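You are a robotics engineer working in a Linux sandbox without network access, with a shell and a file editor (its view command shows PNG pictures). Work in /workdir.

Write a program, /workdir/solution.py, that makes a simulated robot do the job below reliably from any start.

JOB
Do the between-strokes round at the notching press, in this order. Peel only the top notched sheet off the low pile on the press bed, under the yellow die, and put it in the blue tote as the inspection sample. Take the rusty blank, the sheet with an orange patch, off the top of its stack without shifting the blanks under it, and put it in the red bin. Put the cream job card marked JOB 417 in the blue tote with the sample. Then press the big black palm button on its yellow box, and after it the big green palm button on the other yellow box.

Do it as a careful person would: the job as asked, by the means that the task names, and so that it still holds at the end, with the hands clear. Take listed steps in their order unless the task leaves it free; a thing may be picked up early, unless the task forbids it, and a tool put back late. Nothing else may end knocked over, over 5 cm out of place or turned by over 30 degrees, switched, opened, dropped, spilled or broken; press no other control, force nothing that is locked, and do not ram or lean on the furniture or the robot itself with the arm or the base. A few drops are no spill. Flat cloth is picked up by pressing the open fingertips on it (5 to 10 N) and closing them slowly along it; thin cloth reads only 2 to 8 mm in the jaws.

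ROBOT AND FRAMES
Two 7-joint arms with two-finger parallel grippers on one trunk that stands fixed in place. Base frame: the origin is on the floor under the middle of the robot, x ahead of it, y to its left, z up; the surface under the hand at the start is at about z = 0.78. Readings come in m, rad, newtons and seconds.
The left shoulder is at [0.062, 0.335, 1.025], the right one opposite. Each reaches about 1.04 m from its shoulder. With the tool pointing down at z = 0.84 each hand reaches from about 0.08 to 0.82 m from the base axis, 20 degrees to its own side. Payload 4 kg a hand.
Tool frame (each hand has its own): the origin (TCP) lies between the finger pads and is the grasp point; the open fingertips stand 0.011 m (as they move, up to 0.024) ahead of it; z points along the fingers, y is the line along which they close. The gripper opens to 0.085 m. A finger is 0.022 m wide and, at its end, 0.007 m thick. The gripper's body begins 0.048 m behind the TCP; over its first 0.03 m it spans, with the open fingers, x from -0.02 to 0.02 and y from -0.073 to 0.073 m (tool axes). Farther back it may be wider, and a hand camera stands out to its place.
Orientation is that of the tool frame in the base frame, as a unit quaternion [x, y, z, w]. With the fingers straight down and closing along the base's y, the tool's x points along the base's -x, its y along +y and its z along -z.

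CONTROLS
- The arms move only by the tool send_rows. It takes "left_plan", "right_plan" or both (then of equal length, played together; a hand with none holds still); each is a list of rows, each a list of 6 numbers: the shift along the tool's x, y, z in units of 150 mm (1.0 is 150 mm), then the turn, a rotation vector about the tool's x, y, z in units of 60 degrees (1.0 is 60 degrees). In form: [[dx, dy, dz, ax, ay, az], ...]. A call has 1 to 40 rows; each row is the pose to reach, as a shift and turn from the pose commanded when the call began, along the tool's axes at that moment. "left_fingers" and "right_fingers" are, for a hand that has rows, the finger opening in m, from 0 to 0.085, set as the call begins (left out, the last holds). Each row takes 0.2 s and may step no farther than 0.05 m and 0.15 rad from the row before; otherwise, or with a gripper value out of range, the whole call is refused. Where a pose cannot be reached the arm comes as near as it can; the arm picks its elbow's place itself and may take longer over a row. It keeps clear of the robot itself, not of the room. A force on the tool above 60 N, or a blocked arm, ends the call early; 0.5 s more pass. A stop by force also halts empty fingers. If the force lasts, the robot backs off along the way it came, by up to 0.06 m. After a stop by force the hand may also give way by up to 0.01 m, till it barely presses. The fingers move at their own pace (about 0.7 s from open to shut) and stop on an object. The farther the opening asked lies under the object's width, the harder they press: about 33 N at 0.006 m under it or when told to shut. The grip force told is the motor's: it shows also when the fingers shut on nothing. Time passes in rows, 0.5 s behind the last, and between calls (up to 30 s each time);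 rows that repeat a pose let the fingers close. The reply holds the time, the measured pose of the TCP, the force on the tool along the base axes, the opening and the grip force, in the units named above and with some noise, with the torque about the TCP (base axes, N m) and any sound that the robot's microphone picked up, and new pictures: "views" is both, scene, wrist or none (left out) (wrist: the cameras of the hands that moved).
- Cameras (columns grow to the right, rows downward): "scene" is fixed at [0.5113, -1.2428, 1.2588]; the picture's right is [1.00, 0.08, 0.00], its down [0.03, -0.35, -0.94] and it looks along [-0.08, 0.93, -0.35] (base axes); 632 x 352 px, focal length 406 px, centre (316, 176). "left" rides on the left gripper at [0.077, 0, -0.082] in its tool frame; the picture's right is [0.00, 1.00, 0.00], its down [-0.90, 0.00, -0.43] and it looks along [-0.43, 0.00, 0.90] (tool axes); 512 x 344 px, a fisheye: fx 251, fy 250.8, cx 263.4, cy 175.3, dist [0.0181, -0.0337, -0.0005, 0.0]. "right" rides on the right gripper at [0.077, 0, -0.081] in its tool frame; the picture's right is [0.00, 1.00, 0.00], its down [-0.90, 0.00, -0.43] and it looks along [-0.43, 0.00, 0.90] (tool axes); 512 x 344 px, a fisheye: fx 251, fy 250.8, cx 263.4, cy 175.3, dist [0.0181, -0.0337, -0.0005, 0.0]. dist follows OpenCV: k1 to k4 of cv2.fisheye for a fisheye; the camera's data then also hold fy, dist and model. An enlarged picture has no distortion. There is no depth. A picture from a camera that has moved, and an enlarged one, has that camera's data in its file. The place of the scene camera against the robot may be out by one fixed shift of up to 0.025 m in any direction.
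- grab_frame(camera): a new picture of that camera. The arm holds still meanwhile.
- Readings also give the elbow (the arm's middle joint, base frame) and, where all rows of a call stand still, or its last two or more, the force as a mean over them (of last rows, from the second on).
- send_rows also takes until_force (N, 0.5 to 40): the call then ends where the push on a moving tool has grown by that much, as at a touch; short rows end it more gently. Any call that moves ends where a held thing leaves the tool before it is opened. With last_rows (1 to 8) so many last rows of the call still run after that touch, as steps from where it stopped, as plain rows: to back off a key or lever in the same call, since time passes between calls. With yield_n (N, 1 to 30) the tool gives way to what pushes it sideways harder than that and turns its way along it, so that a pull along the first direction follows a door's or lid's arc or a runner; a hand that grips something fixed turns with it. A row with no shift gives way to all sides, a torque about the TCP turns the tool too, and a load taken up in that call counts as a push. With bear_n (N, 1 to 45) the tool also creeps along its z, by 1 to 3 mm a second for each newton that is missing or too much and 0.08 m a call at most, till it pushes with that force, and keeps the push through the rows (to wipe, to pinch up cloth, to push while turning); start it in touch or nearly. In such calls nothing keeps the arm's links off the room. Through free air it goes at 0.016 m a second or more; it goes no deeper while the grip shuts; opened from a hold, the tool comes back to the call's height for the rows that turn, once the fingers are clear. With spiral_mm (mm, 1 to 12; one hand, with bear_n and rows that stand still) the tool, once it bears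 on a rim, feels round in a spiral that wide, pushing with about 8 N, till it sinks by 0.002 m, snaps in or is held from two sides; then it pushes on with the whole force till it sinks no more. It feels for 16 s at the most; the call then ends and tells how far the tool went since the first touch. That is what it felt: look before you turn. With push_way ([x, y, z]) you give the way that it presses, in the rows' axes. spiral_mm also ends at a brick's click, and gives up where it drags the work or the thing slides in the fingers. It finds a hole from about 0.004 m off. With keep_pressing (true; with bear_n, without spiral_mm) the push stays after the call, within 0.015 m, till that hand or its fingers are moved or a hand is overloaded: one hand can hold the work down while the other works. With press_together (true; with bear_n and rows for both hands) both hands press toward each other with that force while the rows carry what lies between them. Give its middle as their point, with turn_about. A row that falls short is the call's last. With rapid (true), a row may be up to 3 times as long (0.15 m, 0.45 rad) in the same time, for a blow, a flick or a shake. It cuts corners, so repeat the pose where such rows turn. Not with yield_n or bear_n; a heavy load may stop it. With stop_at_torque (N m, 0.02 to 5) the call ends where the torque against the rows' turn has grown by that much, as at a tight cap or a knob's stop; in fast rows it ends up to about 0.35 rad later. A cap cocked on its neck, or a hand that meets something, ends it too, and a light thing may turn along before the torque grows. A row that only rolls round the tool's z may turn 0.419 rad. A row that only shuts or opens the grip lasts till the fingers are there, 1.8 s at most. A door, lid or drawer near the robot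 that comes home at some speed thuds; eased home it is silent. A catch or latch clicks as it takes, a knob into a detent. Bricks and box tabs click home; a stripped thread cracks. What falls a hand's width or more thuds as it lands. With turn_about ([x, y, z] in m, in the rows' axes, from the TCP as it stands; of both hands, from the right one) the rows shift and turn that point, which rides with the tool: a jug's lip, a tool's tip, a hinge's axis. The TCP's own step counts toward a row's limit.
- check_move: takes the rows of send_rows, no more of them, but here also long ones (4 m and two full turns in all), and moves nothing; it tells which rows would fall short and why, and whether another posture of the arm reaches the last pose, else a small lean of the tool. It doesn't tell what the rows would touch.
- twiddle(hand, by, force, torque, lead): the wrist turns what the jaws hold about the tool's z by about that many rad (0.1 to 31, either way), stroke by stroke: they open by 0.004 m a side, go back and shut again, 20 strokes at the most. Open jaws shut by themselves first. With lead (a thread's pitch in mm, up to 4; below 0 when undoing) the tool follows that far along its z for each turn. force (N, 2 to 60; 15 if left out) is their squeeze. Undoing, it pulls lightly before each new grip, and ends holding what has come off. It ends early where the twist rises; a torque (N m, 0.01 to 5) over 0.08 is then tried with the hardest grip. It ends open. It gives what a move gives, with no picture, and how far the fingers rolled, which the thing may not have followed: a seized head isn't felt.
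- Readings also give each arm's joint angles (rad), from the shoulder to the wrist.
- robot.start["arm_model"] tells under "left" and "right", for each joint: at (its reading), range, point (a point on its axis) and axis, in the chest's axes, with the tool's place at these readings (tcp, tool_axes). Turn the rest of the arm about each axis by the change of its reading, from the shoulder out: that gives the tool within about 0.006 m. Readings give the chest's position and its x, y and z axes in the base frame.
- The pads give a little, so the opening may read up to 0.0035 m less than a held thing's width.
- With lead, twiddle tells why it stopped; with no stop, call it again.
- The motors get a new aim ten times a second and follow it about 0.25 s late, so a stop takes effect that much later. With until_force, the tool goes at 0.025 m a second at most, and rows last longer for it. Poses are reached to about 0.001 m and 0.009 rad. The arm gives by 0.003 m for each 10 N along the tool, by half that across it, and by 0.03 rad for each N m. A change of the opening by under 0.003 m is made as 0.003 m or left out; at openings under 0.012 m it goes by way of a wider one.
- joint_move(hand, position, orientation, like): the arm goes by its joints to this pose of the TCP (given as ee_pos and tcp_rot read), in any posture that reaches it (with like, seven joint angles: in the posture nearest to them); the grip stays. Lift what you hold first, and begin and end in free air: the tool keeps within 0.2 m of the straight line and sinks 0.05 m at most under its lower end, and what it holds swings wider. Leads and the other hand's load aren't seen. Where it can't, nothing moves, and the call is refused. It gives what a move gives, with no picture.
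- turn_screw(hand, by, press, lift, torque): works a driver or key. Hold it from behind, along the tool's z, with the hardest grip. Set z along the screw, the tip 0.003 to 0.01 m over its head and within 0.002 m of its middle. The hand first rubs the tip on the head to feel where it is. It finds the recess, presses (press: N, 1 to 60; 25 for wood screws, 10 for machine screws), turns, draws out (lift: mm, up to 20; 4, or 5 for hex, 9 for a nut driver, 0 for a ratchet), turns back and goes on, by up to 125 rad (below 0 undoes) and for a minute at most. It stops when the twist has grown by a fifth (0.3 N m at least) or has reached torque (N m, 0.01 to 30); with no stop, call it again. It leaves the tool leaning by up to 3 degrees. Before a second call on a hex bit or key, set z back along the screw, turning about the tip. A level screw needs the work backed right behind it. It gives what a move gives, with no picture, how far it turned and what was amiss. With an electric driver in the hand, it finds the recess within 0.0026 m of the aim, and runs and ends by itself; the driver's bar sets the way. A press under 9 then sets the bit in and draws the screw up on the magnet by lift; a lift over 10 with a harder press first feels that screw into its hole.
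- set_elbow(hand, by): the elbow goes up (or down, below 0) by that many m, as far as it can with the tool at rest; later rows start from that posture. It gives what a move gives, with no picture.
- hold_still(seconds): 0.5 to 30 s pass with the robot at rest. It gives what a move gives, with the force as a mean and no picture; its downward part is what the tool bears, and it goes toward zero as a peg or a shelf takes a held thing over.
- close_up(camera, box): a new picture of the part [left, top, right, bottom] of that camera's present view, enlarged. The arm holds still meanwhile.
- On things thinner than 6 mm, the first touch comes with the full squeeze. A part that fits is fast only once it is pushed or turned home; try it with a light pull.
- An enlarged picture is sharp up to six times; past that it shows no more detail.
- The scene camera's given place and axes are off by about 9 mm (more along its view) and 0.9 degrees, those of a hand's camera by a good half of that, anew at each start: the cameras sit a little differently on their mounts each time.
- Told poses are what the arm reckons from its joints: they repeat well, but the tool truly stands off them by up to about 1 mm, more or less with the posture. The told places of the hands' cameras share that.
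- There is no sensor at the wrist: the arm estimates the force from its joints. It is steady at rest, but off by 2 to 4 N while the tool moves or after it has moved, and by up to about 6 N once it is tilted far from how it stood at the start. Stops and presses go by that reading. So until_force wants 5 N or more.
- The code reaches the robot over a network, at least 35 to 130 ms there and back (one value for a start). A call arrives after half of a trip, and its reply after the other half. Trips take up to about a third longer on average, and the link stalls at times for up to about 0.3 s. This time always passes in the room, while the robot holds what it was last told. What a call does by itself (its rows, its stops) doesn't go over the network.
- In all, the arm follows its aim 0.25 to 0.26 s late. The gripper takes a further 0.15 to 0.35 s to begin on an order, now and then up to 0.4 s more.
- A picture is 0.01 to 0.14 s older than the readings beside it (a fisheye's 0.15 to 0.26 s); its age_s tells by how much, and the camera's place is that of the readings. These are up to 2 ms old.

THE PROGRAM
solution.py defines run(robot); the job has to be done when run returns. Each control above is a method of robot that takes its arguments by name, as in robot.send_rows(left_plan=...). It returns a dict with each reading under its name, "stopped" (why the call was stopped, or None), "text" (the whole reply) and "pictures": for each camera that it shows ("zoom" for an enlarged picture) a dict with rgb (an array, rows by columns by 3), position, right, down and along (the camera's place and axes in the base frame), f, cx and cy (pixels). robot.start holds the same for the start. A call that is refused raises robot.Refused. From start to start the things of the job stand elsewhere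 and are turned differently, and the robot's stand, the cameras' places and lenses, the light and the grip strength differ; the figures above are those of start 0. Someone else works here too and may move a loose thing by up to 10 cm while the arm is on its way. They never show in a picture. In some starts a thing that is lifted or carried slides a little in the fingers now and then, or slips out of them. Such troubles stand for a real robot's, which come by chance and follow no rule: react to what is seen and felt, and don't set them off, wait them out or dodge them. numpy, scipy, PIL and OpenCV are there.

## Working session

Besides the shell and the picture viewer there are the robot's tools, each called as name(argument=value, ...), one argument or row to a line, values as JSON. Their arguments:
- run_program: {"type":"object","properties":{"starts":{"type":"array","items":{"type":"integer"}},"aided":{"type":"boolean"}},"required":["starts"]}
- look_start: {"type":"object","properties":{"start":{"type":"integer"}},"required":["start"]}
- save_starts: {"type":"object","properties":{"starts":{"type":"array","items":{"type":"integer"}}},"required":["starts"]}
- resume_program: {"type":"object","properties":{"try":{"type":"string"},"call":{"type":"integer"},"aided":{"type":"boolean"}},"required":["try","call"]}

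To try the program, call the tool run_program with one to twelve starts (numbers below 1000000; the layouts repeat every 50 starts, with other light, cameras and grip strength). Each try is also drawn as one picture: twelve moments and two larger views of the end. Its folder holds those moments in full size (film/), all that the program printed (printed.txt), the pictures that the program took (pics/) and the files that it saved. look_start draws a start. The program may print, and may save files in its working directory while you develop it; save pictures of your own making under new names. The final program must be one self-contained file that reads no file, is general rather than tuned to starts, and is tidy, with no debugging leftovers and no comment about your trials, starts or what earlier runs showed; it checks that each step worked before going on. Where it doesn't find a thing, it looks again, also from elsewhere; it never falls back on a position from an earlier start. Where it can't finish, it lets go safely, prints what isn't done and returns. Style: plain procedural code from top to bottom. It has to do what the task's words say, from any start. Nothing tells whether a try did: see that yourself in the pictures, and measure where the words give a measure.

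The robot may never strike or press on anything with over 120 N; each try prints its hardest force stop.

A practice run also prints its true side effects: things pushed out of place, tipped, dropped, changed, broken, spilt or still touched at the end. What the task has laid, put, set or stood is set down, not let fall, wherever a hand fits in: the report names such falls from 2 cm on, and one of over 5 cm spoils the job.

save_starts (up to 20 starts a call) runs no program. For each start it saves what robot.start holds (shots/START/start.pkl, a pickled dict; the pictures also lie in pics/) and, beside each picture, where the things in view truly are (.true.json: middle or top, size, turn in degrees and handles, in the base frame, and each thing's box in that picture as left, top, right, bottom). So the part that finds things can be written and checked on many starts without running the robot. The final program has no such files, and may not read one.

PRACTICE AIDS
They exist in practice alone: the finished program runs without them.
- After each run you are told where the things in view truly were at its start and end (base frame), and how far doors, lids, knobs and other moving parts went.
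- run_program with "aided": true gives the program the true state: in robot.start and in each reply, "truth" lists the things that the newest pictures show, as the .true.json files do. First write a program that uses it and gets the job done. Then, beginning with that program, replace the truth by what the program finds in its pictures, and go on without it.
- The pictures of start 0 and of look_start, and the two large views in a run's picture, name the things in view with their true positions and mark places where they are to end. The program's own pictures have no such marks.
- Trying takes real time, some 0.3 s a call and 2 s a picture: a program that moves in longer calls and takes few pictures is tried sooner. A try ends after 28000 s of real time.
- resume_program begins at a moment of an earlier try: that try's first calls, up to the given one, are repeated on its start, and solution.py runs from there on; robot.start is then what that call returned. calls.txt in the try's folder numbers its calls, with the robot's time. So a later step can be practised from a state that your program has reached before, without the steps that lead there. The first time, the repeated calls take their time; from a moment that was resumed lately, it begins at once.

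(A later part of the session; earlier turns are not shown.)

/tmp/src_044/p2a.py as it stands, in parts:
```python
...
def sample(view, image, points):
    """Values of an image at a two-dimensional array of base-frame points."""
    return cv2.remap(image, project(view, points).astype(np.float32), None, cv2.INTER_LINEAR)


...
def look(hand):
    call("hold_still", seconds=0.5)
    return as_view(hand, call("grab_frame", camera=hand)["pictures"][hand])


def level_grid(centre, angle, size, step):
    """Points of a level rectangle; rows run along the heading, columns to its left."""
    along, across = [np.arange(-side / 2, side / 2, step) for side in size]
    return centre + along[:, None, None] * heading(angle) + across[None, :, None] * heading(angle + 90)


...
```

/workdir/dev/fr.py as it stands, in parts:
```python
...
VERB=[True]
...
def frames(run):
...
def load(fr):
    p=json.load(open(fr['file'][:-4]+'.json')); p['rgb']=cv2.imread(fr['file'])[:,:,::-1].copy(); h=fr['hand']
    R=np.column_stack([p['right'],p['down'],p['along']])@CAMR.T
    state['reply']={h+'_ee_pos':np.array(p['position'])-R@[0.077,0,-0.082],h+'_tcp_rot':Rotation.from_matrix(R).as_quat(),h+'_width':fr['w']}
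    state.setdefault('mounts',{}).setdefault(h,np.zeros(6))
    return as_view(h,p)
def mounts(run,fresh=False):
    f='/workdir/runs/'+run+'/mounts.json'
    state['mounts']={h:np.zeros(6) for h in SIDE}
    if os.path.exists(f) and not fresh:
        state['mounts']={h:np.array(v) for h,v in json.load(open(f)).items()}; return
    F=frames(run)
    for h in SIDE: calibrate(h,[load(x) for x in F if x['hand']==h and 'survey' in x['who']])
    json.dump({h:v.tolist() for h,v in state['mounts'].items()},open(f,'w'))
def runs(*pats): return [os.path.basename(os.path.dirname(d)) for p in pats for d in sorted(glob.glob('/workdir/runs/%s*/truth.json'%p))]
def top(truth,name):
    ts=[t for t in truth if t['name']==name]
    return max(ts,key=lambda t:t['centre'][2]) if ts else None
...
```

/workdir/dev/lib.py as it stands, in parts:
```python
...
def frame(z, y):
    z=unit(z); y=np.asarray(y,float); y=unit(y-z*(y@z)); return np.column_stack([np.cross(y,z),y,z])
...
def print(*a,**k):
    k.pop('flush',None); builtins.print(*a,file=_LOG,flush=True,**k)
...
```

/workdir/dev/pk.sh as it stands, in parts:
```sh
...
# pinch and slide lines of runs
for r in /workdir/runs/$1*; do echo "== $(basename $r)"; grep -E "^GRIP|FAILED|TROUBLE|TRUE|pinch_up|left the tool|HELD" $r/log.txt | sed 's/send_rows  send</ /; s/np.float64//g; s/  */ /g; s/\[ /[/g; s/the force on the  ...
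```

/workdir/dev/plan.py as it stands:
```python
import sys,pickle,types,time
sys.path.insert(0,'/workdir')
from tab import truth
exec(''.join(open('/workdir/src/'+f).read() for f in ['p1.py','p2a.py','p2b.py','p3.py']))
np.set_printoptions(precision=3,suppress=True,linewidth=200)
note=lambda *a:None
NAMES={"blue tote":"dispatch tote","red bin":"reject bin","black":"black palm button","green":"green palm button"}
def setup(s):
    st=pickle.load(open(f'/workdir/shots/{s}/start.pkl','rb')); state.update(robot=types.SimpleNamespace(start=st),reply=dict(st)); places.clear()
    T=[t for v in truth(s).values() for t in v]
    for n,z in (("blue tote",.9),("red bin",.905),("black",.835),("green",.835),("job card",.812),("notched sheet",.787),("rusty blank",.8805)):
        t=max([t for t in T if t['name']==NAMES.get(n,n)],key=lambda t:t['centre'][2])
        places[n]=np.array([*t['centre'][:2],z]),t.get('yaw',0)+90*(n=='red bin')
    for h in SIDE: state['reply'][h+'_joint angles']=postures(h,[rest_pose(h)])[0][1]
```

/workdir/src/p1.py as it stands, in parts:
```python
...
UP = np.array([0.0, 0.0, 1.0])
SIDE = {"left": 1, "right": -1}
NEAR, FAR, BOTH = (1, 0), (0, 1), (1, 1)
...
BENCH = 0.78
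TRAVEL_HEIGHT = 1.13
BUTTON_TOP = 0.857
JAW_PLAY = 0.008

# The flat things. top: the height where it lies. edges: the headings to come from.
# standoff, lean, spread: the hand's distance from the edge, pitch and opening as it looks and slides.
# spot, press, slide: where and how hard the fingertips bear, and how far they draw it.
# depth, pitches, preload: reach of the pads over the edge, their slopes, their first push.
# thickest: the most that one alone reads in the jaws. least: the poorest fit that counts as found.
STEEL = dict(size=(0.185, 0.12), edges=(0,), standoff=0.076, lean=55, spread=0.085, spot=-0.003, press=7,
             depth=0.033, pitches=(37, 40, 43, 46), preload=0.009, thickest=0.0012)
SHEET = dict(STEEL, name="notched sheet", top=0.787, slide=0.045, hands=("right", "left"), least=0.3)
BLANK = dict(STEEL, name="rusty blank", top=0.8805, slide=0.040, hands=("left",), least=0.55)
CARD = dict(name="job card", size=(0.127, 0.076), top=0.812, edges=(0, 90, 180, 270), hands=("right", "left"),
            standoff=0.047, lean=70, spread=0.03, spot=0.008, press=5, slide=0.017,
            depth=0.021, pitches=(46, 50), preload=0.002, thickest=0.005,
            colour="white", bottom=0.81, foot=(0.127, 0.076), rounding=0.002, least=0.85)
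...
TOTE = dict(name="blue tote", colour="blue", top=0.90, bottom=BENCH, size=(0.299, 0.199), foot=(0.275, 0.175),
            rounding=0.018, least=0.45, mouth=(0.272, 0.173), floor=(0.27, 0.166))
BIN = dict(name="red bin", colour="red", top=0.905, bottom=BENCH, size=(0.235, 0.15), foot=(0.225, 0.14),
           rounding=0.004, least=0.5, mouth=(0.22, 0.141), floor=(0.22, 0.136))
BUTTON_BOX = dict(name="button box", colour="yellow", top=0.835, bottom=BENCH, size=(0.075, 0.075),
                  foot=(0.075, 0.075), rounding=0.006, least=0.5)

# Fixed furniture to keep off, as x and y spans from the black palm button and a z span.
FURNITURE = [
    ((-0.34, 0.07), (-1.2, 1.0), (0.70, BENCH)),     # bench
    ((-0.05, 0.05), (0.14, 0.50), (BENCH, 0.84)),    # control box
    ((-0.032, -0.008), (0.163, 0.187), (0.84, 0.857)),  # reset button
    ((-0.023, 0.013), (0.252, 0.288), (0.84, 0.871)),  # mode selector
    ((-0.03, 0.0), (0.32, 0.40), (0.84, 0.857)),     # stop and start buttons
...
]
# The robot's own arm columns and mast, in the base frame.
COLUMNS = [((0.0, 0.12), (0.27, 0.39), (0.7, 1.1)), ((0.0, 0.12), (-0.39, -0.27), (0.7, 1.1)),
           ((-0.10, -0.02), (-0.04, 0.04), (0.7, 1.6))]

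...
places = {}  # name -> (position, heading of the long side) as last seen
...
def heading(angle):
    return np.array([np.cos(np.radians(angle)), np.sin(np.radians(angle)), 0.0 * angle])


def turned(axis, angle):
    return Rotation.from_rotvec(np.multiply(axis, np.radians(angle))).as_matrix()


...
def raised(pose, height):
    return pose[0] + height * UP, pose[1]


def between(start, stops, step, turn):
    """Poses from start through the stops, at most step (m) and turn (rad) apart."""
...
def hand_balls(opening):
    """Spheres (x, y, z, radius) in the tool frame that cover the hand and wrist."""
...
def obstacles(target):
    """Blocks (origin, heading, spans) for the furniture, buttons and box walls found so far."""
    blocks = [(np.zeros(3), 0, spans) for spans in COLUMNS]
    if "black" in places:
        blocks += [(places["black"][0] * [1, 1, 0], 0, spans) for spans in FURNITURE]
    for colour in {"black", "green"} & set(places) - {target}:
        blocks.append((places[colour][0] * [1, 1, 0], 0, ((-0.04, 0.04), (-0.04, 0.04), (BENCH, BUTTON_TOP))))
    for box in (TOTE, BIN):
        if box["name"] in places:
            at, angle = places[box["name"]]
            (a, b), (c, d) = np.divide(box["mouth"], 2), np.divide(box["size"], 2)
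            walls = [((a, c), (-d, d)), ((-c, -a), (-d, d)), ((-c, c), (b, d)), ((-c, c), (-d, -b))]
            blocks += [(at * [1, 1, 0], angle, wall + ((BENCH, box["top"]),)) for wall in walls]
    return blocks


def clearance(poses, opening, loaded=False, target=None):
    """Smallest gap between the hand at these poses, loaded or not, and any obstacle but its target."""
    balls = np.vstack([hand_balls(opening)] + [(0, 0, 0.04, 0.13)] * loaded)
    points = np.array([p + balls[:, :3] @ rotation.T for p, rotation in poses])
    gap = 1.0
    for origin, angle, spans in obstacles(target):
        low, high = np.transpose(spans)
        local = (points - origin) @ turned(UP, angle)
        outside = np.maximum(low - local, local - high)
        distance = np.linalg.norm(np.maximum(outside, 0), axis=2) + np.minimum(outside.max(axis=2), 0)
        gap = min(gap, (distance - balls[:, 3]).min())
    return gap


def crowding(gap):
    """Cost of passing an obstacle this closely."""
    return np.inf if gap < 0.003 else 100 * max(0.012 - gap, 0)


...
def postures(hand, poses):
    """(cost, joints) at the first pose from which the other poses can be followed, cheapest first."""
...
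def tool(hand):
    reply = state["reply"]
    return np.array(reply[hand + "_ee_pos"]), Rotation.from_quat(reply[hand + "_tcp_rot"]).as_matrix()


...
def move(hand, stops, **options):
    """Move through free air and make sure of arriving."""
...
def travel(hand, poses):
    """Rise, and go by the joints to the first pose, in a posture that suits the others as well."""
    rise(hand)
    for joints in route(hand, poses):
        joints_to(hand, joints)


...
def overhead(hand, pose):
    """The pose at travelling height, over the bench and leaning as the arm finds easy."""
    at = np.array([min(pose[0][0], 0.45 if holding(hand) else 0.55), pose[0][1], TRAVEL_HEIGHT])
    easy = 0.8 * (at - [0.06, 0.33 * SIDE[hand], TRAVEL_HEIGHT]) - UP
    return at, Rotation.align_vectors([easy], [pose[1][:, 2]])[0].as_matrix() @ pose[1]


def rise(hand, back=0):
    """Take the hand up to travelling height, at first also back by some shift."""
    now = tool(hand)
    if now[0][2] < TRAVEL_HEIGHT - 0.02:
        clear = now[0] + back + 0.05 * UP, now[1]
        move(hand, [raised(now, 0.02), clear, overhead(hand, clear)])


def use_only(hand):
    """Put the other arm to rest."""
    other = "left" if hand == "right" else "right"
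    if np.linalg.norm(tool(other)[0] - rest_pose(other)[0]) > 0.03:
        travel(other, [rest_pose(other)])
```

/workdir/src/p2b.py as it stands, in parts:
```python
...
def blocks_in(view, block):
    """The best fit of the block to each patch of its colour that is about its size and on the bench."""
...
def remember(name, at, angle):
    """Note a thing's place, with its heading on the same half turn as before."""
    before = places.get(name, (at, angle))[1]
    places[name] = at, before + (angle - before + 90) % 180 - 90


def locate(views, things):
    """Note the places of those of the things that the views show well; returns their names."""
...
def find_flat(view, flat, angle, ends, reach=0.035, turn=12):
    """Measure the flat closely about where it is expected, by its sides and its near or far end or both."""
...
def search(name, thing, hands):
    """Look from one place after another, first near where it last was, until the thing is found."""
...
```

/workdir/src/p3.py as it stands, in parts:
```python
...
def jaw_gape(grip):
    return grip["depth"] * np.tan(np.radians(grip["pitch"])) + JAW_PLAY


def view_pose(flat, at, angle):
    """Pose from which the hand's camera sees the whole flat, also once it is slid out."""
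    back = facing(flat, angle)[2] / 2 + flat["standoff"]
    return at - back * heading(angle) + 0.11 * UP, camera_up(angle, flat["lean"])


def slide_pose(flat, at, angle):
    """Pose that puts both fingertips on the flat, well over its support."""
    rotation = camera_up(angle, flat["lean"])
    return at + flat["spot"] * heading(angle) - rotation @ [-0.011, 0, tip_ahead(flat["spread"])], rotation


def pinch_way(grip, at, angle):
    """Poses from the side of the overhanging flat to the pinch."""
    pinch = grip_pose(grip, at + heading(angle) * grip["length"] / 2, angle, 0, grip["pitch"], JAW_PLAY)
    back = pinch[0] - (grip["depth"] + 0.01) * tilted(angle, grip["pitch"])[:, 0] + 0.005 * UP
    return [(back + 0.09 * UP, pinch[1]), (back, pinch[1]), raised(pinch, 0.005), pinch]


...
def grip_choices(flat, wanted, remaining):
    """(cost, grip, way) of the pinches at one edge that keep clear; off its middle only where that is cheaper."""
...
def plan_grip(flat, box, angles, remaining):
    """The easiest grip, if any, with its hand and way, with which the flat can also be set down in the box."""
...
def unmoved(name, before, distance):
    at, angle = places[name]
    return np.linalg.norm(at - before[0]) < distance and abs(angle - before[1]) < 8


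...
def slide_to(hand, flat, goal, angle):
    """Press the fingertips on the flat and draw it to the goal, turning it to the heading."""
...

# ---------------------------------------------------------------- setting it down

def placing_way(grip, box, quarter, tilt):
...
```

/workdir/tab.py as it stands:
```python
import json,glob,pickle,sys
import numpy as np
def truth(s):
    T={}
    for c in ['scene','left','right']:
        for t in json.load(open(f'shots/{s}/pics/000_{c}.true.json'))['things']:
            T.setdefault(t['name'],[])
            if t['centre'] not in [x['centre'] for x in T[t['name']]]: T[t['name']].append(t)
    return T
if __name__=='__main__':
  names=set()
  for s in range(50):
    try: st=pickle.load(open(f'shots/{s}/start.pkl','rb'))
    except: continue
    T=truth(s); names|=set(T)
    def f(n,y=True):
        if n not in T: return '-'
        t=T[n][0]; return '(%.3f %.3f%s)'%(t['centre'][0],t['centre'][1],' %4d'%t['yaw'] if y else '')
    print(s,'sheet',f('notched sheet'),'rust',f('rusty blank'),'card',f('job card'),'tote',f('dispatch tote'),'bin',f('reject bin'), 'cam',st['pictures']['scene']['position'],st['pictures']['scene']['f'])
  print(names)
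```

```bash
cd /workdir; cat > /tmp/e.py <<'EOF'
exec(open('/workdir/dev/fr.py').read()); VERB[0]=False
for run in runs('054','055')[::2]:
    mounts(run); F=frames(run)
    B=np.array([t for fr in F for t in fr['truth'] if t['name']=='black palm button'][0]['centre'])*[1,1,0]+BENCH*UP
    V=[load(f) for f in F if 'survey' in f['who']]
    res=[]
    for name,c,ang,ln in (('near',(-0.32,0.62),0,0.1),('near',(-0.32,-0.75),0,0.1),('far',(0.08,-0.19),0,0.2),('side',(0.16,0.055),90,0.1)):
        r=[]
        for v in V:
            g=level_grid(B+[*c,0],ang,(0.05,ln),0.0005)
            if sample(v,v['clear'],g).min()<0.99 or np.linalg.norm(g[0,0]-v['at'])>0.6: continue
            p=np.abs(np.gradient(cv2.GaussianBlur(sample(v,v['rgb'].mean(2),g).mean(1),(0,0),2).ravel()))
            r.append((p.max(),(g[p.argmax(),0]-B)[ang//90]))
        res.append('%s %s'%(name,[round(x[1],4) for x in sorted(r)[::-1][:2]]))
    print(run,B[:2],*res)
EOF
python /tmp/e.py | sed 's/np.float64//g'
cat > /tmp/f.py <<'EOF'
exec(open('/workdir/dev/plan.py').read())
FURNITURE[0]=((-0.32,0.08),(-1.2,1.0),(0.7,BENCH)); COLUMNS.append(((-0.3,0.18),(-0.46,0.46),(0.6,0.74)))
seen=set()
for s in range(50):
    setup(s); B=places['black'][0]
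    if B[0] in seen: continue
    seen.add(B[0]); print('layout',s,B)
    tote,bin_=places.pop('blue tote'),places.pop('red bin')
    for flat,over in ((CARD,0.03),(BLANK,0.04)):
      for edge,angle,ys in ((-0.32,0,np.arange(-0.5,0.51,0.125)),(0.08,180,B[1]-np.array([0.12,0.19,0.26]))):
        for long_side in (0,90):
            out=[]
            for y in ys:
                L=flat['size'][long_side//90]
                places[flat['name']]=np.array([B[0]+edge,y,0.782])+heading(angle)*(L/2-over),long_side
                best=(np.inf,)
                for (cost,grip,way),hand in itertools.product(sorted(grip_choices(flat,angle,0),key=lambda c:c[0]),SIDE):
                    if cost>best[0]: continue
                    a=postures(hand,[overhead(hand,way[2])]+way[3:])
                    if a and cost+a[0][0]<best[0]: best=(cost+a[0][0],hand[0],grip['skew'])
                out.append('  --   ' if len(best)==1 else '%3.1f%s%3d'%best)
            print(flat['name'][:3],angle,long_side,' '.join(out),flush=True)
EOF
python /tmp/f.py
```

```text
054_start223 [0.535 0.03 ] near [(-0.299), (-0.3195)] near [] far [(0.081), (0.081)] side [(0.056), (0.0555)]
054_start226 [0.535 0.03 ] near [(-0.2985), (-0.318)] near [(-0.3195), (-0.3185)] far [(0.084), (0.082)] side [(0.0565)]
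054_start228 [ 0.585 -0.02 ] near [(-0.32)] near [] far [(0.088), (0.0815)] side [(0.0465)]
054_start230 [ 0.535 -0.02 ] near [(-0.2975), (-0.3195)] near [(-0.3215), (-0.321)] far [(0.081), (0.0825)] side [(0.0555), (0.0555)]
055_start232 [0.535 0.08 ] near [(-0.2985), (-0.318)] near [] far [(0.084), (0.0825)] side [(0.055)]
055_start234 [0.535 0.08 ] near [(-0.3005), (-0.3205)] near [] far [(0.0795), (0.0815)] side [(0.0545), (0.0485)]
055_start236 [0.535 0.03 ] near [(-0.3195), (-0.3)] near [] far [(0.083), (0.0945)] side [(0.0575), (0.0495)]
055_start238 [0.535 0.08 ] near [(-0.299), (-0.3195)] near [(-0.3185), (-0.319)] far [(0.083), (0.0935)] side [(0.0565), (0.0555)]
055_start240 [ 0.535 -0.02 ] near [(-0.2995), (-0.3195)] near [(-0.3185), (-0.3185)] far [(0.083), (0.0855)] side [(0.054)]
layout 0 [0.585 0.03  0.835]
job 0 0 9.3r 20   --      --    2.1l  0 10.2r-20 2.1r  0   --      --    9.3l-20
job 0 90 9.3r 20   --      --    2.1l  0 9.6r-20 2.1r  0   --      --    9.3l-20
job 180 0   --      --      --   
job 180 90   --      --      --   
rus 0 0 10.4r 20   --      --    2.2l  0   --    2.2r  0   --      --    10.4l-20
rus 0 90 10.4r 20   --      --    2.2l  0   --    2.2r  0   --      --    10.4l-20
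rus 180 0   --      --      --   
rus 180 90   --      --      --   
layout 1 [0.535 0.03  0.835]
job 0 0 9.8r 20   --      --    2.1l  0   --    2.1r  0   --      --    9.8l-20
job 0 90 9.8r 20   --      --    2.1l  0   --    2.1r  0   --      --    9.8l-20
job 180 0   --      --      --   
job 180 90   --      --      --   
rus 0 0 10.6r 20   --      --    2.2l  0   --    2.3r  0   --      --    10.6l-20
rus 0 90 10.6r 20   --      --    2.2l  0   --    2.3r  0   --      --    10.6l-20
rus 180 0   --      --      --   
rus 180 90   --      --      --   
layout 20 [0.635 0.13  0.835]
job 0 0 8.8r 20   --      --    2.1l  0 1.9r  0 2.1r  0   --      --    8.8l-20
job 0 90 8.8r 20   --      --    2.1l  0 1.9r  0 2.1r  0   --      --    8.8l-20
job 180 0   --      --      --   
job 180 90   --      --      --   
rus 0 0 9.9r 20   --      --    2.2l  0   --    2.2r  0   --      --    9.9l-20
rus 0 90 9.9r 20   --      --    2.2l  0   --    2.2r  0   --      --    9.9l-20
rus 180 0   --      --      --   
rus 180 90   --      --      --   
```

```bash
cd /workdir; cp -r src backup/src_055; python - <<'EOF'
import json,glob
T=json.load(open('runs/055_start235/truth.json'))
for k in list(T)[-1:]:
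    for t in T[k]['truth']:
        if t['name'] in('sanding block','job card'): print(t)
EOF
python - <<'EOF'
s=open('/workdir/src/p1.py').read()
s=s.replace('''BUTTON_TOP = 0.857
''','''BUTTON_TOP = 0.857
BENCH_EDGE = -0.32  # along x from the black palm button
''')
s=s.replace('''((-0.34, 0.07), (-1.2, 1.0), (0.70, BENCH)),     # bench''','''((BENCH_EDGE, 0.08), (-1.2, 1.0), (0.70, BENCH)),  # bench''')
s=s.replace('''# The robot's own arm columns and mast, in the base frame.''','''# The robot's own arm columns, mast and base plate, in the base frame.''')
s=s.replace('''           ((-0.10, -0.02), (-0.04, 0.04), (0.7, 1.6))]''','''           ((-0.10, -0.02), (-0.04, 0.04), (0.7, 1.6)), ((-0.3, 0.18), (-0.46, 0.46), (0.6, 0.74))]''')
s=s.replace('''                  foot=(0.075, 0.075), rounding=0.006, least=0.5)
''','''                  foot=(0.075, 0.075), rounding=0.006, least=0.5)
CORK = dict(name="cork block", colour="yellow", top=0.81, bottom=BENCH, size=(0.09, 0.05), foot=(0.09, 0.05),
            rounding=0.002, least=0.6)
''')
s=s.replace('''    for box in (TOTE, BIN):
        if box["name"] in places:''','''    if CORK["name"] in places:
        at, angle = places[CORK["name"]]
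        blocks.append((at * [1, 1, 0], angle, [(-side / 2, side / 2) for side in CORK["size"]] + [(BENCH, at[2])]))
    for box in (TOTE, BIN):
        if box["name"] in places:''')
s=s.replace('''def clearance(poses, opening, loaded=False, target=None):
    """Smallest gap between the hand at these poses, loaded or not, and any obstacle but its target."""
    balls = np.vstack([hand_balls(opening)] + [(0, 0, 0.04, 0.13)] * loaded)
    points''','''def swept_gap(balls, poses, target=None):
    """Smallest gap between spheres that ride through these poses and any obstacle but the target."""
    points''')
s=s.replace('''def crowding(gap):''','''def clearance(poses, opening, loaded=False, target=None):
    """Smallest gap between the hand at these poses, loaded or not, and any obstacle but its target."""
    return swept_gap(np.vstack([hand_balls(opening)] + [(0, 0, 0.04, 0.13)] * loaded), poses, target)


def crowding(gap):''')
s=s.replace('''def rise(hand, back=0):
    """Take the hand up to travelling height, at first also back by some shift."""
    now = tool(hand)
    if now[0][2] < TRAVEL_HEIGHT - 0.02:
        clear = now[0] + back + 0.05 * UP, now[1]
        move(hand, [raised(now, 0.02), clear, overhead(hand, clear)])''','''def rise(hand, back=0):
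    """Take the hand up to travelling height: first clear of its work, then over the bench."""
    now = tool(hand)
    if now[0][2] < TRAVEL_HEIGHT - 0.02:
        clear = now[0] + back + 0.05 * UP, now[1]
        high = raised(clear, np.clip(TRAVEL_HEIGHT - clear[0][2], 0, 0.11))
        move(hand, [raised(now, 0.02), clear, high, overhead(hand, high)])''')
open('/workdir/src/p1.py','w').write(s)
EOF
cat > /tmp/e.py <<'EOF'
exec(open('/workdir/dev/fr.py').read()); VERB[0]=False
def fallen(flat): return dict(flat, top=BENCH + 0.002, bottom=BENCH, foot=flat["size"], colour="white", rounding=0.002, least=0.85)
for run in runs('055'):
    mounts(run); F=[f for f in frames(run) if f['who'][:2]==['look','transfer']]
    for f in F[6:]:
        v=load(f); out=[]
        for th,n in ((CORK,'sanding block'),(fallen(CARD),'job card'),(CARD,'job card')):
            t=top(f['truth'],n)
            out.append(' '.join('%.2f(%.0f,%.0f)'%(q,1000*np.linalg.norm((a-t['centre'])[:2]),(an-t['yaw']+45)%90-45) if t else '%.2f(x)'%q for q,a,an in blocks_in(v,th)))
        print(run[-3:],top(f['truth'],'job card')['centre'][2],' | '.join(out))
EOF
python /tmp/e.py
```

```text
{'name': 'job card', 'centre': [0.453, -0.112, 0.781], 'size': [0.127, 0.076, 0.002], 'yaw': -98.0, 'tilt': 0, 'foot_top_z': [0.78, 0.782]}
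{'name': 'sanding block', 'centre': [0.349, -0.027, 0.795], 'size': [0.11, 0.062, 0.03], 'yaw': -91.0, 'tilt': 0, 'foot_top_z': [0.78, 0.81]}
233 0.741 0.33(5,-3) 0.32(439,-4) 0.25(246,30) |  | 
233 0.741 0.33(5,-2) 0.41(427,-3) 0.61(239,-0) |  | 0.17(394,-42)
233 0.741 0.28(2,1) 0.40(438,-2) 0.36(242,1) |  | 
234 0.781 0.38(8,-4) 0.43(351,2) 0.54(246,-5) | 0.98(2,-0) 0.51(454,28) 0.40(497,30) 0.38(341,24) | 0.07(7,1) 0.39(429,25) 0.30(471,29) 0.44(323,27)
234 0.781 0.31(7,2) 0.36(259,2) 0.37(350,0) | 0.97(2,-0) 0.25(476,35) 0.27(326,44) | 0.11(7,-1) 0.24(444,35) 0.43(311,31)
234 0.781 0.23(687,40) 0.42(351,4) 0.46(254,2) | 0.11(120,-30) 0.98(3,-0) 0.26(483,32) 0.34(524,34) 0.24(543,32) 0.25(375,25) | 0.22(94,-43) 0.23(30,-27) 0.26(448,32) 0.42(496,29) 0.47(512,18) 0.65(337,29)
236 0.781 0.36(7,-4) 0.41(384,-2) 0.48(236,1) | 0.17(463,6) 0.97(2,-0) 0.33(464,32) | 0.07(431,-44) 0.24(3,-1) 0.35(438,29)
236 0.781 0.39(13,6) 0.11(618,12) 0.39(374,4) 0.54(234,1) | 0.29(76,3) 0.97(2,-0) | 0.06(665,-17) 0.51(4,-5)
236 0.781 0.42(384,-2) 0.43(242,-2) | 0.52(59,13) 0.97(2,-1) 0.27(643,5) 0.22(502,0) | 0.29(53,8) 0.12(19,-12) 0.21(614,1) 0.43(476,2)
237 0.781 0.16(5,1) 0.16(582,44) 0.39(427,-19) 0.29(230,-7) | 0.91(2,-0) 0.30(583,-15) 0.37(604,17) 0.39(339,26) | 0.14(521,-26) 0.45(18,14) 0.33(554,-16) 0.45(575,16) 0.25(294,31)
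237 0.781 0.15(12,0) 0.41(417,-8) 0.01(521,-25) 0.43(223,-3) | 0.91(1,0) 0.31(332,16) | 0.08(521,3) 0.20(98,1) 0.23(15,-14) 0.09(288,30)
237 0.781 0.32(427,-3) 0.46(222,-2) | 0.19(113,18) 0.96(2,-0) 0.45(604,-26) 0.32(338,27) | 0.25(112,37) 0.32(34,8) 0.48(579,-26) 0.32(328,27)
238 0.781 0.33(461,3) 0.50(240,2) | 0.22(179,2) 0.97(0,0) 0.24(409,-6) | 0.08(170,5) 0.18(4,-1) 0.33(395,44)
238 0.781 0.37(9,7) 0.02(519,-12) 0.20(439,33) 0.51(240,2) | 0.08(741,36) 0.99(0,0) | 0.09(701,-5) 0.28(34,7)
238 0.781 0.50(458,-3) 0.52(224,10) | 0.25(159,31) 0.89(0,-0) 0.30(600,8) 0.18(459,13) | 0.17(100,17) 0.45(5,-0) 0.33(569,11) 0.34(443,22)
239 0.781 0.12(10,-40) 0.31(441,-12) 0.36(236,-2) | 0.96(1,0) 0.04(484,25) | 0.04(2,-1) 0.50(306,-0)
239 0.781 0.36(7,-2) 0.15(437,27) 0.07(315,4) 0.22(241,-36) | 0.96(1,1) | 0.06(1,3)
239 0.781 0.11(4,2) 0.08(420,-16) 0.42(232,3) | 0.94(1,1) 0.12(668,-1) 0.37(336,3) 0.26(484,-4) | 0.01(6,-1) 0.03(640,4) 0.38(305,-1) 0.19(457,-4)
240 0.811 0.16(592,43) 0.39(405,-5) 0.26(214,31) | 0.16(4,-1) 0.29(519,30) | 0.97(1,1) 0.17(492,32)
240 0.811 0.01(533,-24) 0.40(397,9) 0.46(208,3) | 0.34(6,4) | 0.73(2,2)
240 0.811 0.36(407,-3) 0.39(217,-4) | 0.25(6,5) 0.11(374,28) 0.24(672,8) 0.54(548,4) | 0.76(1,-0) 0.21(375,-14) 0.23(641,8) 0.42(523,2)
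243 0.783 0.29(12,-7) 0.27(808,44) 0.43(245,-4) 0.42(320,-2) | 0.36(416,-29) 0.98(1,-0) 0.45(538,4) 0.41(397,-2) 0.26(429,2) 0.48(252,3) | 0.24(434,-17) 0.36(382,-11) 0.17(2,0) 0.29(522,4) 0.40(389,3) 0.32(415,3) 0.41(257,6)
243 0.783 0.25(15,8) 0.50(322,2) 0.43(245,-2) | 0.08(369,-42) 0.02(254,6) 0.54(428,-32) 0.97(1,-1) 0.36(377,3) 0.25(243,-1) | 0.18(414,-35) 0.08(345,-43) 0.00(249,4) 0.30(400,-8) 0.11(9,0) 0.41(348,3) 0.15(230,12)
243 0.783 0.33(803,8) 0.40(245,-2) 0.53(318,1) | 0.30(400,5) 0.25(650,20) 0.92(2,1) 0.44(413,-2) 0.35(514,-8) 0.54(272,3) | 0.44(386,38) 0.25(625,3) 0.29(6,-0) 0.28(409,2) 0.29(484,-8) 0.50(261,4)
```

```bash
cd /workdir; sed -i 's/size=(0.09, 0.05), foot=(0.09, 0.05),/size=(0.11, 0.062), foot=(0.11, 0.062),/' src/p1.py; sed -i 's/for th,n in ((CORK,.sanding block.),.*/for th,n in ((CORK,"sanding block"),):/' /tmp/e.py; python /tmp/e.py | cut -c1-80 | paste - - - | sed 's/  */ /g'
python - <<'EOF'
s=open('/workdir/src/p1.py').read()
s=s.replace('''# spot, press, slide: where and how hard the fingertips bear, and how far they draw it.
''','''# spot, press, slide: where and how hard the fingertips bear, and how far they draw it.
# overhang: how far it then stands out over its support.
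''')
s=s.replace('''             depth=0.033, pitches''','''             overhang=0.04, depth=0.033, pitches''')
s=s.replace('''press=5, slide=0.017,
''','''press=5, slide=0.017, overhang=0.03,
''')
open('/workdir/src/p1.py','w').write(s)

s=open('/workdir/src/p3.py').read()
s=s.replace('''# ---------------------------------------------------------------- setting it down
''','''# ---------------------------------------------------------------- fetching a flat that fell on the bench

def fallen(flat):
    """The flat as it is to be found and handled on the bench."""
    return dict(flat, top=BENCH + 0.002, bottom=BENCH, foot=flat["size"], colour="white", rounding=0.002,
                least=0.8, edges=(0,), hands=tuple(SIDE), lean=70, spot=0, spread=flat["size"][1] - 0.026)


def sweep_is_free(flat, start, end):
    """Whether the flat, once under way, touches nothing between two places."""
    outline = itertools.product(*(np.linspace(-side / 2, side / 2, 9) for side in flat["size"]), [0.015], [0])
    path = between((start[0], turned(UP, start[1])), [(end[0], turned(UP, end[1]))], 0.015, 0.2)
    return swept_gap(np.array(list(outline)), path[1:] or path) > 0.006


def plan_drag(flat, start, end):
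    """The easiest hand, if any, side of the flat and way with which it is slid between two places."""
    best = np.inf, None
    for side, hand in itertools.product((0, 90, 180, 270), SIDE):
        ends = [raised(slide_pose(flat, at, angle + side), 0.01) for at, angle in (start, end)]
        cost = crowding(clearance(between(ends[0], ends, 0.02, 0.2), flat["spread"]))
        way = [overhead(hand, ends[0]), *ends]
        arm = postures(hand, way) if cost < best[0] else []
        if arm and cost + arm[0][0] < best[0]:
            best = cost + arm[0][0], (hand, side, way)
    return best[1]


def edge_places(flat, box):
    """Free places at the bench's near edge from which the flat can be taken to the box, the nearest first."""
    name, (at, angle) = flat["name"], places[flat["name"]]
    x = places["black"][0][0] + BENCH_EDGE + flat["slide"] - flat["overhang"]
    spots = [(np.array([x + flat["size"][quarter] / 2, y, at[2]]), angle + (90 * quarter - angle + 90) % 180 - 90)
             for quarter in (0, 1) for y in np.arange(-0.6, 0.6, 0.02)]
    for spot in sorted(spots, key=lambda spot: np.linalg.norm(spot[0] - at) + 0.002 * abs(spot[1] - angle)):
        places[name] = spot
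        usable = sweep_is_free(flat, spot, spot) and plan_grip(flat, box, flat["edges"], flat["slide"])[0]
        places[name] = at, angle
        if usable:
            yield spot


def plan_fetch(flat, box):
    """A place at the edge, the next stop on the way there and the drag to that stop."""
    start = places[flat["name"]]
    field = level_grid(places["black"][0] * [1, 1, 0] + [-0.11, 0, start[0][2]], 0, (0.3, 1.2), 0.02).reshape(-1, 3)
    for goal in edge_places(flat, box):
        detours = np.linalg.norm(field - start[0], axis=1) + np.linalg.norm(field - goal[0], axis=1)
        corners = itertools.product(field[np.argsort(detours)[:150]], np.linspace(goal[1], start[1], 3))
        for stop in [goal, *corners]:
            if sweep_is_free(flat, start, stop) and sweep_is_free(flat, stop, goal):
                drag = plan_drag(flat, start, stop)
                if drag and plan_drag(flat, stop, goal):
                    return goal, stop, drag
    raise RuntimeError(f"the fallen {flat['name']} cannot be slid to the bench's edge")


def fetch(flat, box):
    """Find the flat on the bench and slide it to the near edge; returns the place meant for it there."""
    name = flat["name"]
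    search(name, flat, flat["hands"], [CORK, TOTE, BIN])
    for _ in range(6):
        goal, stop, (hand, side, way) = plan_fetch(flat, box)
        note("FETCH", places[name], goal, stop, hand, side)
        if unmoved(name, goal, 0.012):
            return goal[0]
        use_only(hand)
        travel(hand, way)
        move(hand, [view_pose(flat, places[name][0], places[name][1] + side)], fingers=flat["spread"])
        find_flat(look(hand), flat, places[name][1] + side, BOTH, 0.015)
        slide_to(hand, flat, stop[0], stop[1] + side)
        rise(hand)
        remember(name, *stop)
        if name not in locate([look(hand)], [flat, CORK, TOTE, BIN]):
            search(name, flat, flat["hands"], [CORK, TOTE, BIN])
    raise RuntimeError(f"the fallen {name} would not slide")


# ---------------------------------------------------------------- setting it down
''')
open('/workdir/src/p3.py','w').write(s)
EOF
cat > /tmp/f.py <<'EOF'
exec(open('/workdir/dev/plan.py').read())
for s in range(int(sys.argv[1]),50,int(sys.argv[2])):
    setup(s); rng=np.random.default_rng(s); home=places['job card']; places['cork block']=np.array([*home[0][:2],0.81]),home[1]
    f=fallen(CARD)
    for k in range(1):
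        while True:
            a=rng.uniform(-100,100); p=home[0]+heading(a)*rng.uniform(0.07,0.17); p[2]=0.782; st=p,home[1]+rng.normal()*25
            outline = np.array(list(itertools.product(*(np.linspace(-side / 2, side / 2, 9) for side in f["size"]), [0.015], [0])))
            if swept_gap(outline,[(p,turned(UP,st[1]))])>0 and p[0]>places['black'][0][0]-0.3: break
        places['job card']=st; t0=time.time()
        try:
            g,stop,d=plan_fetch(f,TOTE); r='goal %s %.0f stop %s %.0f %s %d'%(g[0][:2],g[1],stop[0][:2],stop[1],d[0][0],d[1])
        except RuntimeError: r='NONE'
        print('%2d B%.3f blk %.2f card %s %.0f'%(s,places['black'][0][0],home[0][1],p[:2],st[1]),r,'%.0fs'%(time.time()-t0),flush=True)
EOF
nproc; for i in 0 1 2 3; do OMP_NUM_THREADS=1 timeout 500 python /tmp/f.py $i 4 > /tmp/f$i.txt 2>&1 & done; wait; sort -n /tmp/f[0-3].txt | sed 's/  */ /g'
```

```text
233 0.741 0.30(4,-1) 0.37(443,10) 0.24(253,8)	233 0.741 0.24(4,0) 0.37(426,-8) 0.26(254,-11)	233 0.741 0.09(10,-1) 0.22(434,-3) 0.25(253,-14)
234 0.781 0.17(1,1) 0.20(350,5) 0.14(260,21)	234 0.781 0.78(1,-1) 0.21(263,-13) 0.11(353,15)	234 0.781 0.27(688,5) 0.41(356,-5) 0.28(259,-8)
236 0.781 0.10(7,3) 0.29(391,11) 0.18(240,11)	236 0.781 0.10(1,-7) 0.04(642,34) 0.30(376,-8) 0.24(245,1)	236 0.781 0.21(385,3) 0.15(242,10)
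237 0.781 0.11(6,1) 0.36(433,9) 0.31(233,-11)	237 0.781 0.42(424,-10) 0.18(233,3)	237 0.781 0.23(425,-5) 0.18(233,-12)
238 0.781 0.05(238,7)	238 0.781 0.15(5,-3) 0.20(455,19) 0.21(236,-11)	238 0.781 0.07(459,-17) 0.14(235,12)
239 0.781 0.02(8,-1) 0.29(458,-21) 0.26(252,-4)	239 0.781 0.12(449,13) 0.20(254,-19)	239 0.781 0.32(4,-1) 0.13(253,-25)
240 0.811 0.35(413,13) 0.23(221,-1)	240 0.811 0.44(402,-3) 0.27(221,9)	240 0.811 0.18(405,-5) 0.16(216,15)
243 0.783 0.02(1,5) 0.16(817,3) 0.38(250,-11) 0.16(324,-12)	243 0.783 0.24(326,16) 0.22(247,-14)	243 0.783 0.32(797,11) 0.40(252,-10) 0.11(325,7)
2
 0 B0.585 blk -0.27 card [ 0.332 -0.417] -81 NONE 292s
 1 B0.535 blk -0.09 card [ 0.503 -0.083] -82 goal [0.266 0.14 ] 0 stop [ 0.495 -0.11 ] -82 r 180 219s
 2 B0.535 blk -0.07 card [ 0.408 -0.005] -98 NONE 191s
 3 B0.535 blk -0.03 card [ 0.376 -0.007] -95 goal [0.24 0.1 ] -90 stop [0.395 0.1 ] -90 l 0 9s
 4 B0.535 blk -0.22 card [ 0.314 -0.349] -90 NONE 127s
 6 B0.585 blk -0.07 card [ 0.503 -0.14 ] -93 goal [0.29 0.06] -90 stop [0.425 0.06 ] -90 r 90 39s
 7 B0.535 blk 0.02 card [0.445 0.087] -97 NONE 235s
10 B0.535 blk -0.23 card [ 0.422 -0.139] -78 goal [ 0.24 -0.1 ] -90 stop [ 0.375 -0.11 ] -90 r 180 17s
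11 B0.535 blk -0.31 card [ 0.397 -0.265] -92 NONE 186s
14 B0.535 blk -0.21 card [ 0.44 -0.176] -112 NONE 108s
15 B0.535 blk -0.23 card [ 0.419 -0.131] -126 goal [ 0.24 -0.1 ] -90 stop [ 0.375 -0.1 ] -90 r 90 16s
```

```bash
cd /workdir; cat > /tmp/g.py <<'EOF'
exec(open('/workdir/dev/plan.py').read())
for s in map(int,sys.argv[1:]):
    setup(s); home=places['job card']; places['cork block']=np.array([*home[0][:2],0.81]),home[1]
    f=fallen(CARD); x=places["black"][0][0] + BENCH_EDGE + f["slide"] - f["overhang"]
    print(s,'B',places['black'][0][:2],'blk',home[0][:2],'tote',places['blue tote'],'bin',places['red bin'])
    for q in (0,1):
        row=''; t0=time.time()
        for y in np.arange(-0.6,0.6,0.02):
            sp=places['job card']=np.array([x+f['size'][q]/2,y,0.782]),90*q
            if not sweep_is_free(f,sp,sp): row+='.'; continue
            c=grip_choices(f,0,f['slide'])
            if not c: row+='c'; continue
            c.sort(key=lambda c:c[0]); r='a'
            for cost,g,way in c[:3]:
                for h in SIDE:
                    if r=='a' and postures(h,[overhead(h,way[0])]+way): r=h[0].upper()
            row+=r
        print('   ',row[:30],row[30:],'%.0fs'%(time.time()-t0))
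EOF
OMP_NUM_THREADS=1 python /tmp/g.py 0 2 4 7 > /tmp/f0.txt & OMP_NUM_THREADS=1 python /tmp/g.py 11 14 1 20 > /tmp/f1.txt; wait; cat /tmp/f0.txt /tmp/f1.txt | sed 's/array//g'
```

```text
0 B [0.585 0.03 ] blk [ 0.35  -0.267] tote (([ 0.415, -0.668,  0.9  ]), 27.0) bin (([ 0.361, -0.059,  0.905]), 161.0)
    ....aaaaaccc.................. .....ccRRRRRccccccccccaaaaaLaL 23s
    ....aaaaacc................... ......cRRRRRccccccccccaaaaaLaL 20s
2 B [ 0.535 -0.02 ] blk [ 0.3   -0.071] tote (([ 0.374, -0.329,  0.9  ]), 85.0) bin (([0.333, 0.248, 0.905]), 93.0)
    RRRac......................... ..ccc................cccaaaaLL 11s
    RRR........................... ......................ccaaaaLL 8s
4 B [ 0.535 -0.02 ] blk [ 0.3   -0.219] tote (([ 0.382, -0.675,  0.9  ]), -179.0) bin (([0.318, 0.041, 0.905]), -65.0)
    ....caacccccccc............... ............ccccccccccccaaaaLL 19s
    .....aacccccc................. ............ccccccccccccaaaaLL 15s
7 B [0.535 0.08 ] blk [0.3   0.019] tote (([ 0.328, -0.309,  0.9  ]), 105.0) bin (([0.373, 0.321, 0.905]), 260.0)
    RRRc.....................L.... ......RRR................aaaLL 6s
    RRR........................... ................ccccccccaaaaLL 10s
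11 B [ 0.535 -0.02 ] blk [ 0.3   -0.309] tote (([ 0.362, -0.599,  0.9  ]), -3.0) bin (([ 0.288, -0.057,  0.905]), 105.0)
    ........cc.................... ......cRRRccccccccccccccaaaaLL 16s
    .............................. .......RRRccccccccccccccaaaaLL 14s
14 B [ 0.535 -0.02 ] blk [ 0.3   -0.212] tote (([ 0.312, -0.53 ,  0.9  ]), 85.0) bin (([0.308, 0.053, 0.905]), 242.0)
    ..............c............... ............ccccccccccccaaaaLL 13s
    .............................. ............ccccccccccccaaaaLL 11s
1 B [0.535 0.03 ] blk [ 0.338 -0.09 ] tote (([ 0.33, -0.59,  0.9 ]), 8.0) bin (([0.316, 0.354, 0.905]), 227.0)
    ........ccccccccccccc......... .ccRRLRRR..................aLL 16s
    .........ccccccccccccLLLLLLLcc cccLLLRR.................aaaLL 23s
20 B [0.635 0.13 ] blk [0.4   0.136] tote (([ 0.432, -0.331,  0.9  ]), -60.0) bin (([0.375, 0.369, 0.905]), 94.0)
    RRR......................LLLLL LL.........................caL 5s
    RRRRR....................LLLLL L...........................aL 7s
```

```bash
cd /workdir; cat > /tmp/g.py <<'EOF'
exec(open('/workdir/dev/plan.py').read())
setup(0); f=fallen(CARD); places.pop('blue tote'); places.pop('red bin')
for bx in (0.535,0.585,0.635):
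  for by in map(float,sys.argv[1:]):
    places['black']=np.array([bx,by,0.835]),0; places['green']=np.array([bx,by-0.38,0.835]),0
    for dy in (-0.13,-0.25):
        out=[]
        for phi in (-70,-60,-45,45,60,70):
            ang=180+phi; o=0.03*np.cos(np.radians(phi))+0.009*abs(np.sin(np.radians(phi)))
            at=np.array([bx+0.08+o,by+dy,0.782])+heading(ang)*0.0635
            best=(np.inf,)
            for skew,roll in itertools.product((0,20,40),(1,-1)):
                g=dict(angle=ang,length=0.127,width=0.076,depth=0.021,pitch=46,roll=roll,skew=skew*roll*1,offset=0)
                for sk in {skew,-skew}:
                    g['skew']=sk; way=pinch_way(g,at,ang); gap=clearance(between(way[0],way,0.03,0.3),jaw_gape(g))
                    if gap<0.003 or (len(best)>1 and abs(sk)>abs(best[2])): continue
                    for h in SIDE:
                        a=postures(h,[overhead(h,way[0])]+way)
                        if a and a[0][0]+0.2*abs(sk)<best[0]: best=(a[0][0]+0.2*abs(sk),h[0],sk,roll,1000*gap,a[0][0])
            out.append('       --        ' if len(best)==1 else '%s s%3d r%2d g%2.0f %.1f'%best[1:])
        print('B %.3f %5.2f dy %.2f |'%(bx,by,dy),' | '.join(out),flush=True)
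EOF
OMP_NUM_THREADS=1 python /tmp/g.py -0.02 > /tmp/f0.txt & OMP_NUM_THREADS=1 python /tmp/g.py 0.13 > /tmp/f1.txt; wait; cat /tmp/f0.txt /tmp/f1.txt; python - <<'EOF'
exec(open('/workdir/dev/plan.py').read())
import collections
c=collections.Counter()
for s in range(50):
    T=[t for v in truth(s).values() for t in v]; c[tuple([t for t in T if t['name']=='black palm button'][0]['centre'][:2])]+=1
print(sorted(c.items()))
EOF
```

```text
B 0.535 -0.02 dy -0.13 | r s  0 r-1 g 4 0.9 | r s  0 r-1 g 4 1.4 | r s-20 r-1 g 6 1.0 | l s 20 r 1 g 6 1.7 |        --         | l s  0 r 1 g 4 1.8
B 0.535 -0.02 dy -0.25 | r s  0 r-1 g 4 1.1 | r s  0 r-1 g 4 2.7 | r s-20 r-1 g 6 1.3 | r s 40 r 1 g 7 1.5 | r s 20 r 1 g 6 1.3 | r s  0 r 1 g 4 3.1
B 0.585 -0.02 dy -0.13 | r s  0 r-1 g 4 1.5 | r s-20 r-1 g 6 0.9 | r s-20 r-1 g 6 1.8 |        --         |        --         |        --        
B 0.585 -0.02 dy -0.25 |        --         |        --         |        --         | l s 40 r 1 g 7 2.1 | r s 20 r 1 g 6 2.3 |        --        
B 0.635 -0.02 dy -0.13 |        --         | r s-20 r-1 g 6 1.4 | r s-40 r-1 g 7 1.4 |        --         |        --         |        --        
B 0.635 -0.02 dy -0.25 |        --         |        --         |        --         |        --         |        --         |        --        
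B 0.535  0.13 dy -0.13 | r s  0 r-1 g 4 1.1 | r s  0 r-1 g 4 1.6 | r s-20 r-1 g 6 1.1 | l s 20 r 1 g 6 1.1 | l s  0 r 1 g 4 1.6 | l s  0 r 1 g 4 1.1
B 0.535  0.13 dy -0.25 | r s  0 r-1 g 4 0.9 | r s  0 r-1 g 4 1.4 | r s-20 r-1 g 6 1.0 | l s 20 r 1 g 6 1.5 | l s 20 r 1 g 6 0.9 | l s  0 r 1 g 4 1.5
B 0.585  0.13 dy -0.13 | r s  0 r-1 g 4 1.7 | r s-20 r-1 g 6 1.0 | r s-20 r-1 g 6 1.8 | l s 20 r 1 g 6 1.8 |        --         | l s  0 r 1 g 4 1.7
B 0.585  0.13 dy -0.25 | r s  0 r-1 g 4 1.5 |        --         | r s-20 r-1 g 6 1.7 | l s 40 r 1 g 7 1.2 | l s 20 r 1 g 6 1.3 |        --        
B 0.635  0.13 dy -0.13 |        --         | r s-20 r-1 g 6 1.5 | r s-40 r-1 g 7 1.4 |        --         |        --         |        --        
B 0.635  0.13 dy -0.25 |        --         |        --         |        --         | l s 40 r 1 g 7 1.7 |        --         |        --        
[((0.535, -0.02), 18), ((0.535, 0.03), 14), ((0.535, 0.08), 10), ((0.585, -0.02), 2), ((0.585, 0.03), 2), ((0.585, 0.08), 1), ((0.585, 0.18), 2), ((0.635, 0.13), 1)]
```

```bash
cd /workdir; cat > /tmp/e.py <<'EOF'
exec(open('/workdir/dev/fr.py').read()); VERB[0]=False
_c=coloured
def coloured(rgb,c):
    if c!='cork': return _c(rgb,c)
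    red, green, blue = np.moveaxis(rgb, -1, 0)
    return (red > K * blue + 8) & (green > 0.65 * red)
CORK['colour']='cork'
for run in runs('055'):
    mounts(run); F=[f for f in frames(run) if f['who'][:2]==['look','transfer']]
    row=[]
    for f in F[6:]:
        v=load(f); t=top(f['truth'],'sanding block')
        if not t: continue
        g=level_grid(np.array([*t['centre'][:2],0.81]),t['yaw'],(0.09,0.05),0.002); rgb=sample(v,v['rgb'],g).reshape(-1,3)
        o=[]
        for K in (1.1,1.2):
            r=blocks_in(v,CORK); e=[np.linalg.norm((a-t['centre'])[:2]) for q,a,an in r]
            o.append('%.2f/%.2f'%(max([x[0] for x,d in zip(r,e) if d<0.01]+[0]),max([x[0] for x,d in zip(r,e) if d>0.01]+[0])))
        row.append('%s %s'%(np.median(rgb,0).round(),' '.join(o)))
    print(run[-3:],*row)
EOF
python /tmp/e.py
```

```text
232
233 [176. 144. 110.] 0.94/0.38 0.98/0.37 [188. 156. 121.] 0.90/0.30 0.92/0.30 [205. 179. 146.] 0.89/0.29 0.92/0.28
234 [204. 172. 137.] 0.91/0.27 0.96/0.21 [225. 187. 146.] 0.80/0.31 0.84/0.30 [216. 193. 162.] 0.94/0.33 0.95/0.42
235
236 [219. 191. 156.] 0.87/0.32 0.97/0.36 [230. 204. 170.] 0.91/0.34 0.94/0.32 [229. 216. 190.] 0.86/0.28 0.52/0.24
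237 [224. 192. 157.] 0.86/0.35 0.97/0.32 [220. 194. 162.] 0.85/0.39 0.96/0.39 [206. 191. 164.] 0.89/0.28 0.92/0.25
238 [220. 196. 164.] 0.93/0.32 0.94/0.29 [214. 184. 149.] 0.93/0.36 0.91/0.32 [240. 243. 216.] 0.49/0.18 0.40/0.16
239 [210. 179. 144.] 0.92/0.30 0.97/0.29 [201. 168. 134.] 0.90/0.20 0.95/0.23 [207. 178. 144.] 0.52/0.13 0.84/0.16
240 [223. 227. 234.] 0.00/0.43 0.00/0.33 [223. 229. 241.] 0.08/0.41 0.00/0.37 [234. 245. 255.] 0.17/0.32 0.00/0.25
243 [228. 205. 173.] 0.84/0.38 0.81/0.25 [231. 205. 170.] 0.96/0.32 0.88/0.22 [242. 220. 187.] 0.78/0.39 0.74/0.34
```

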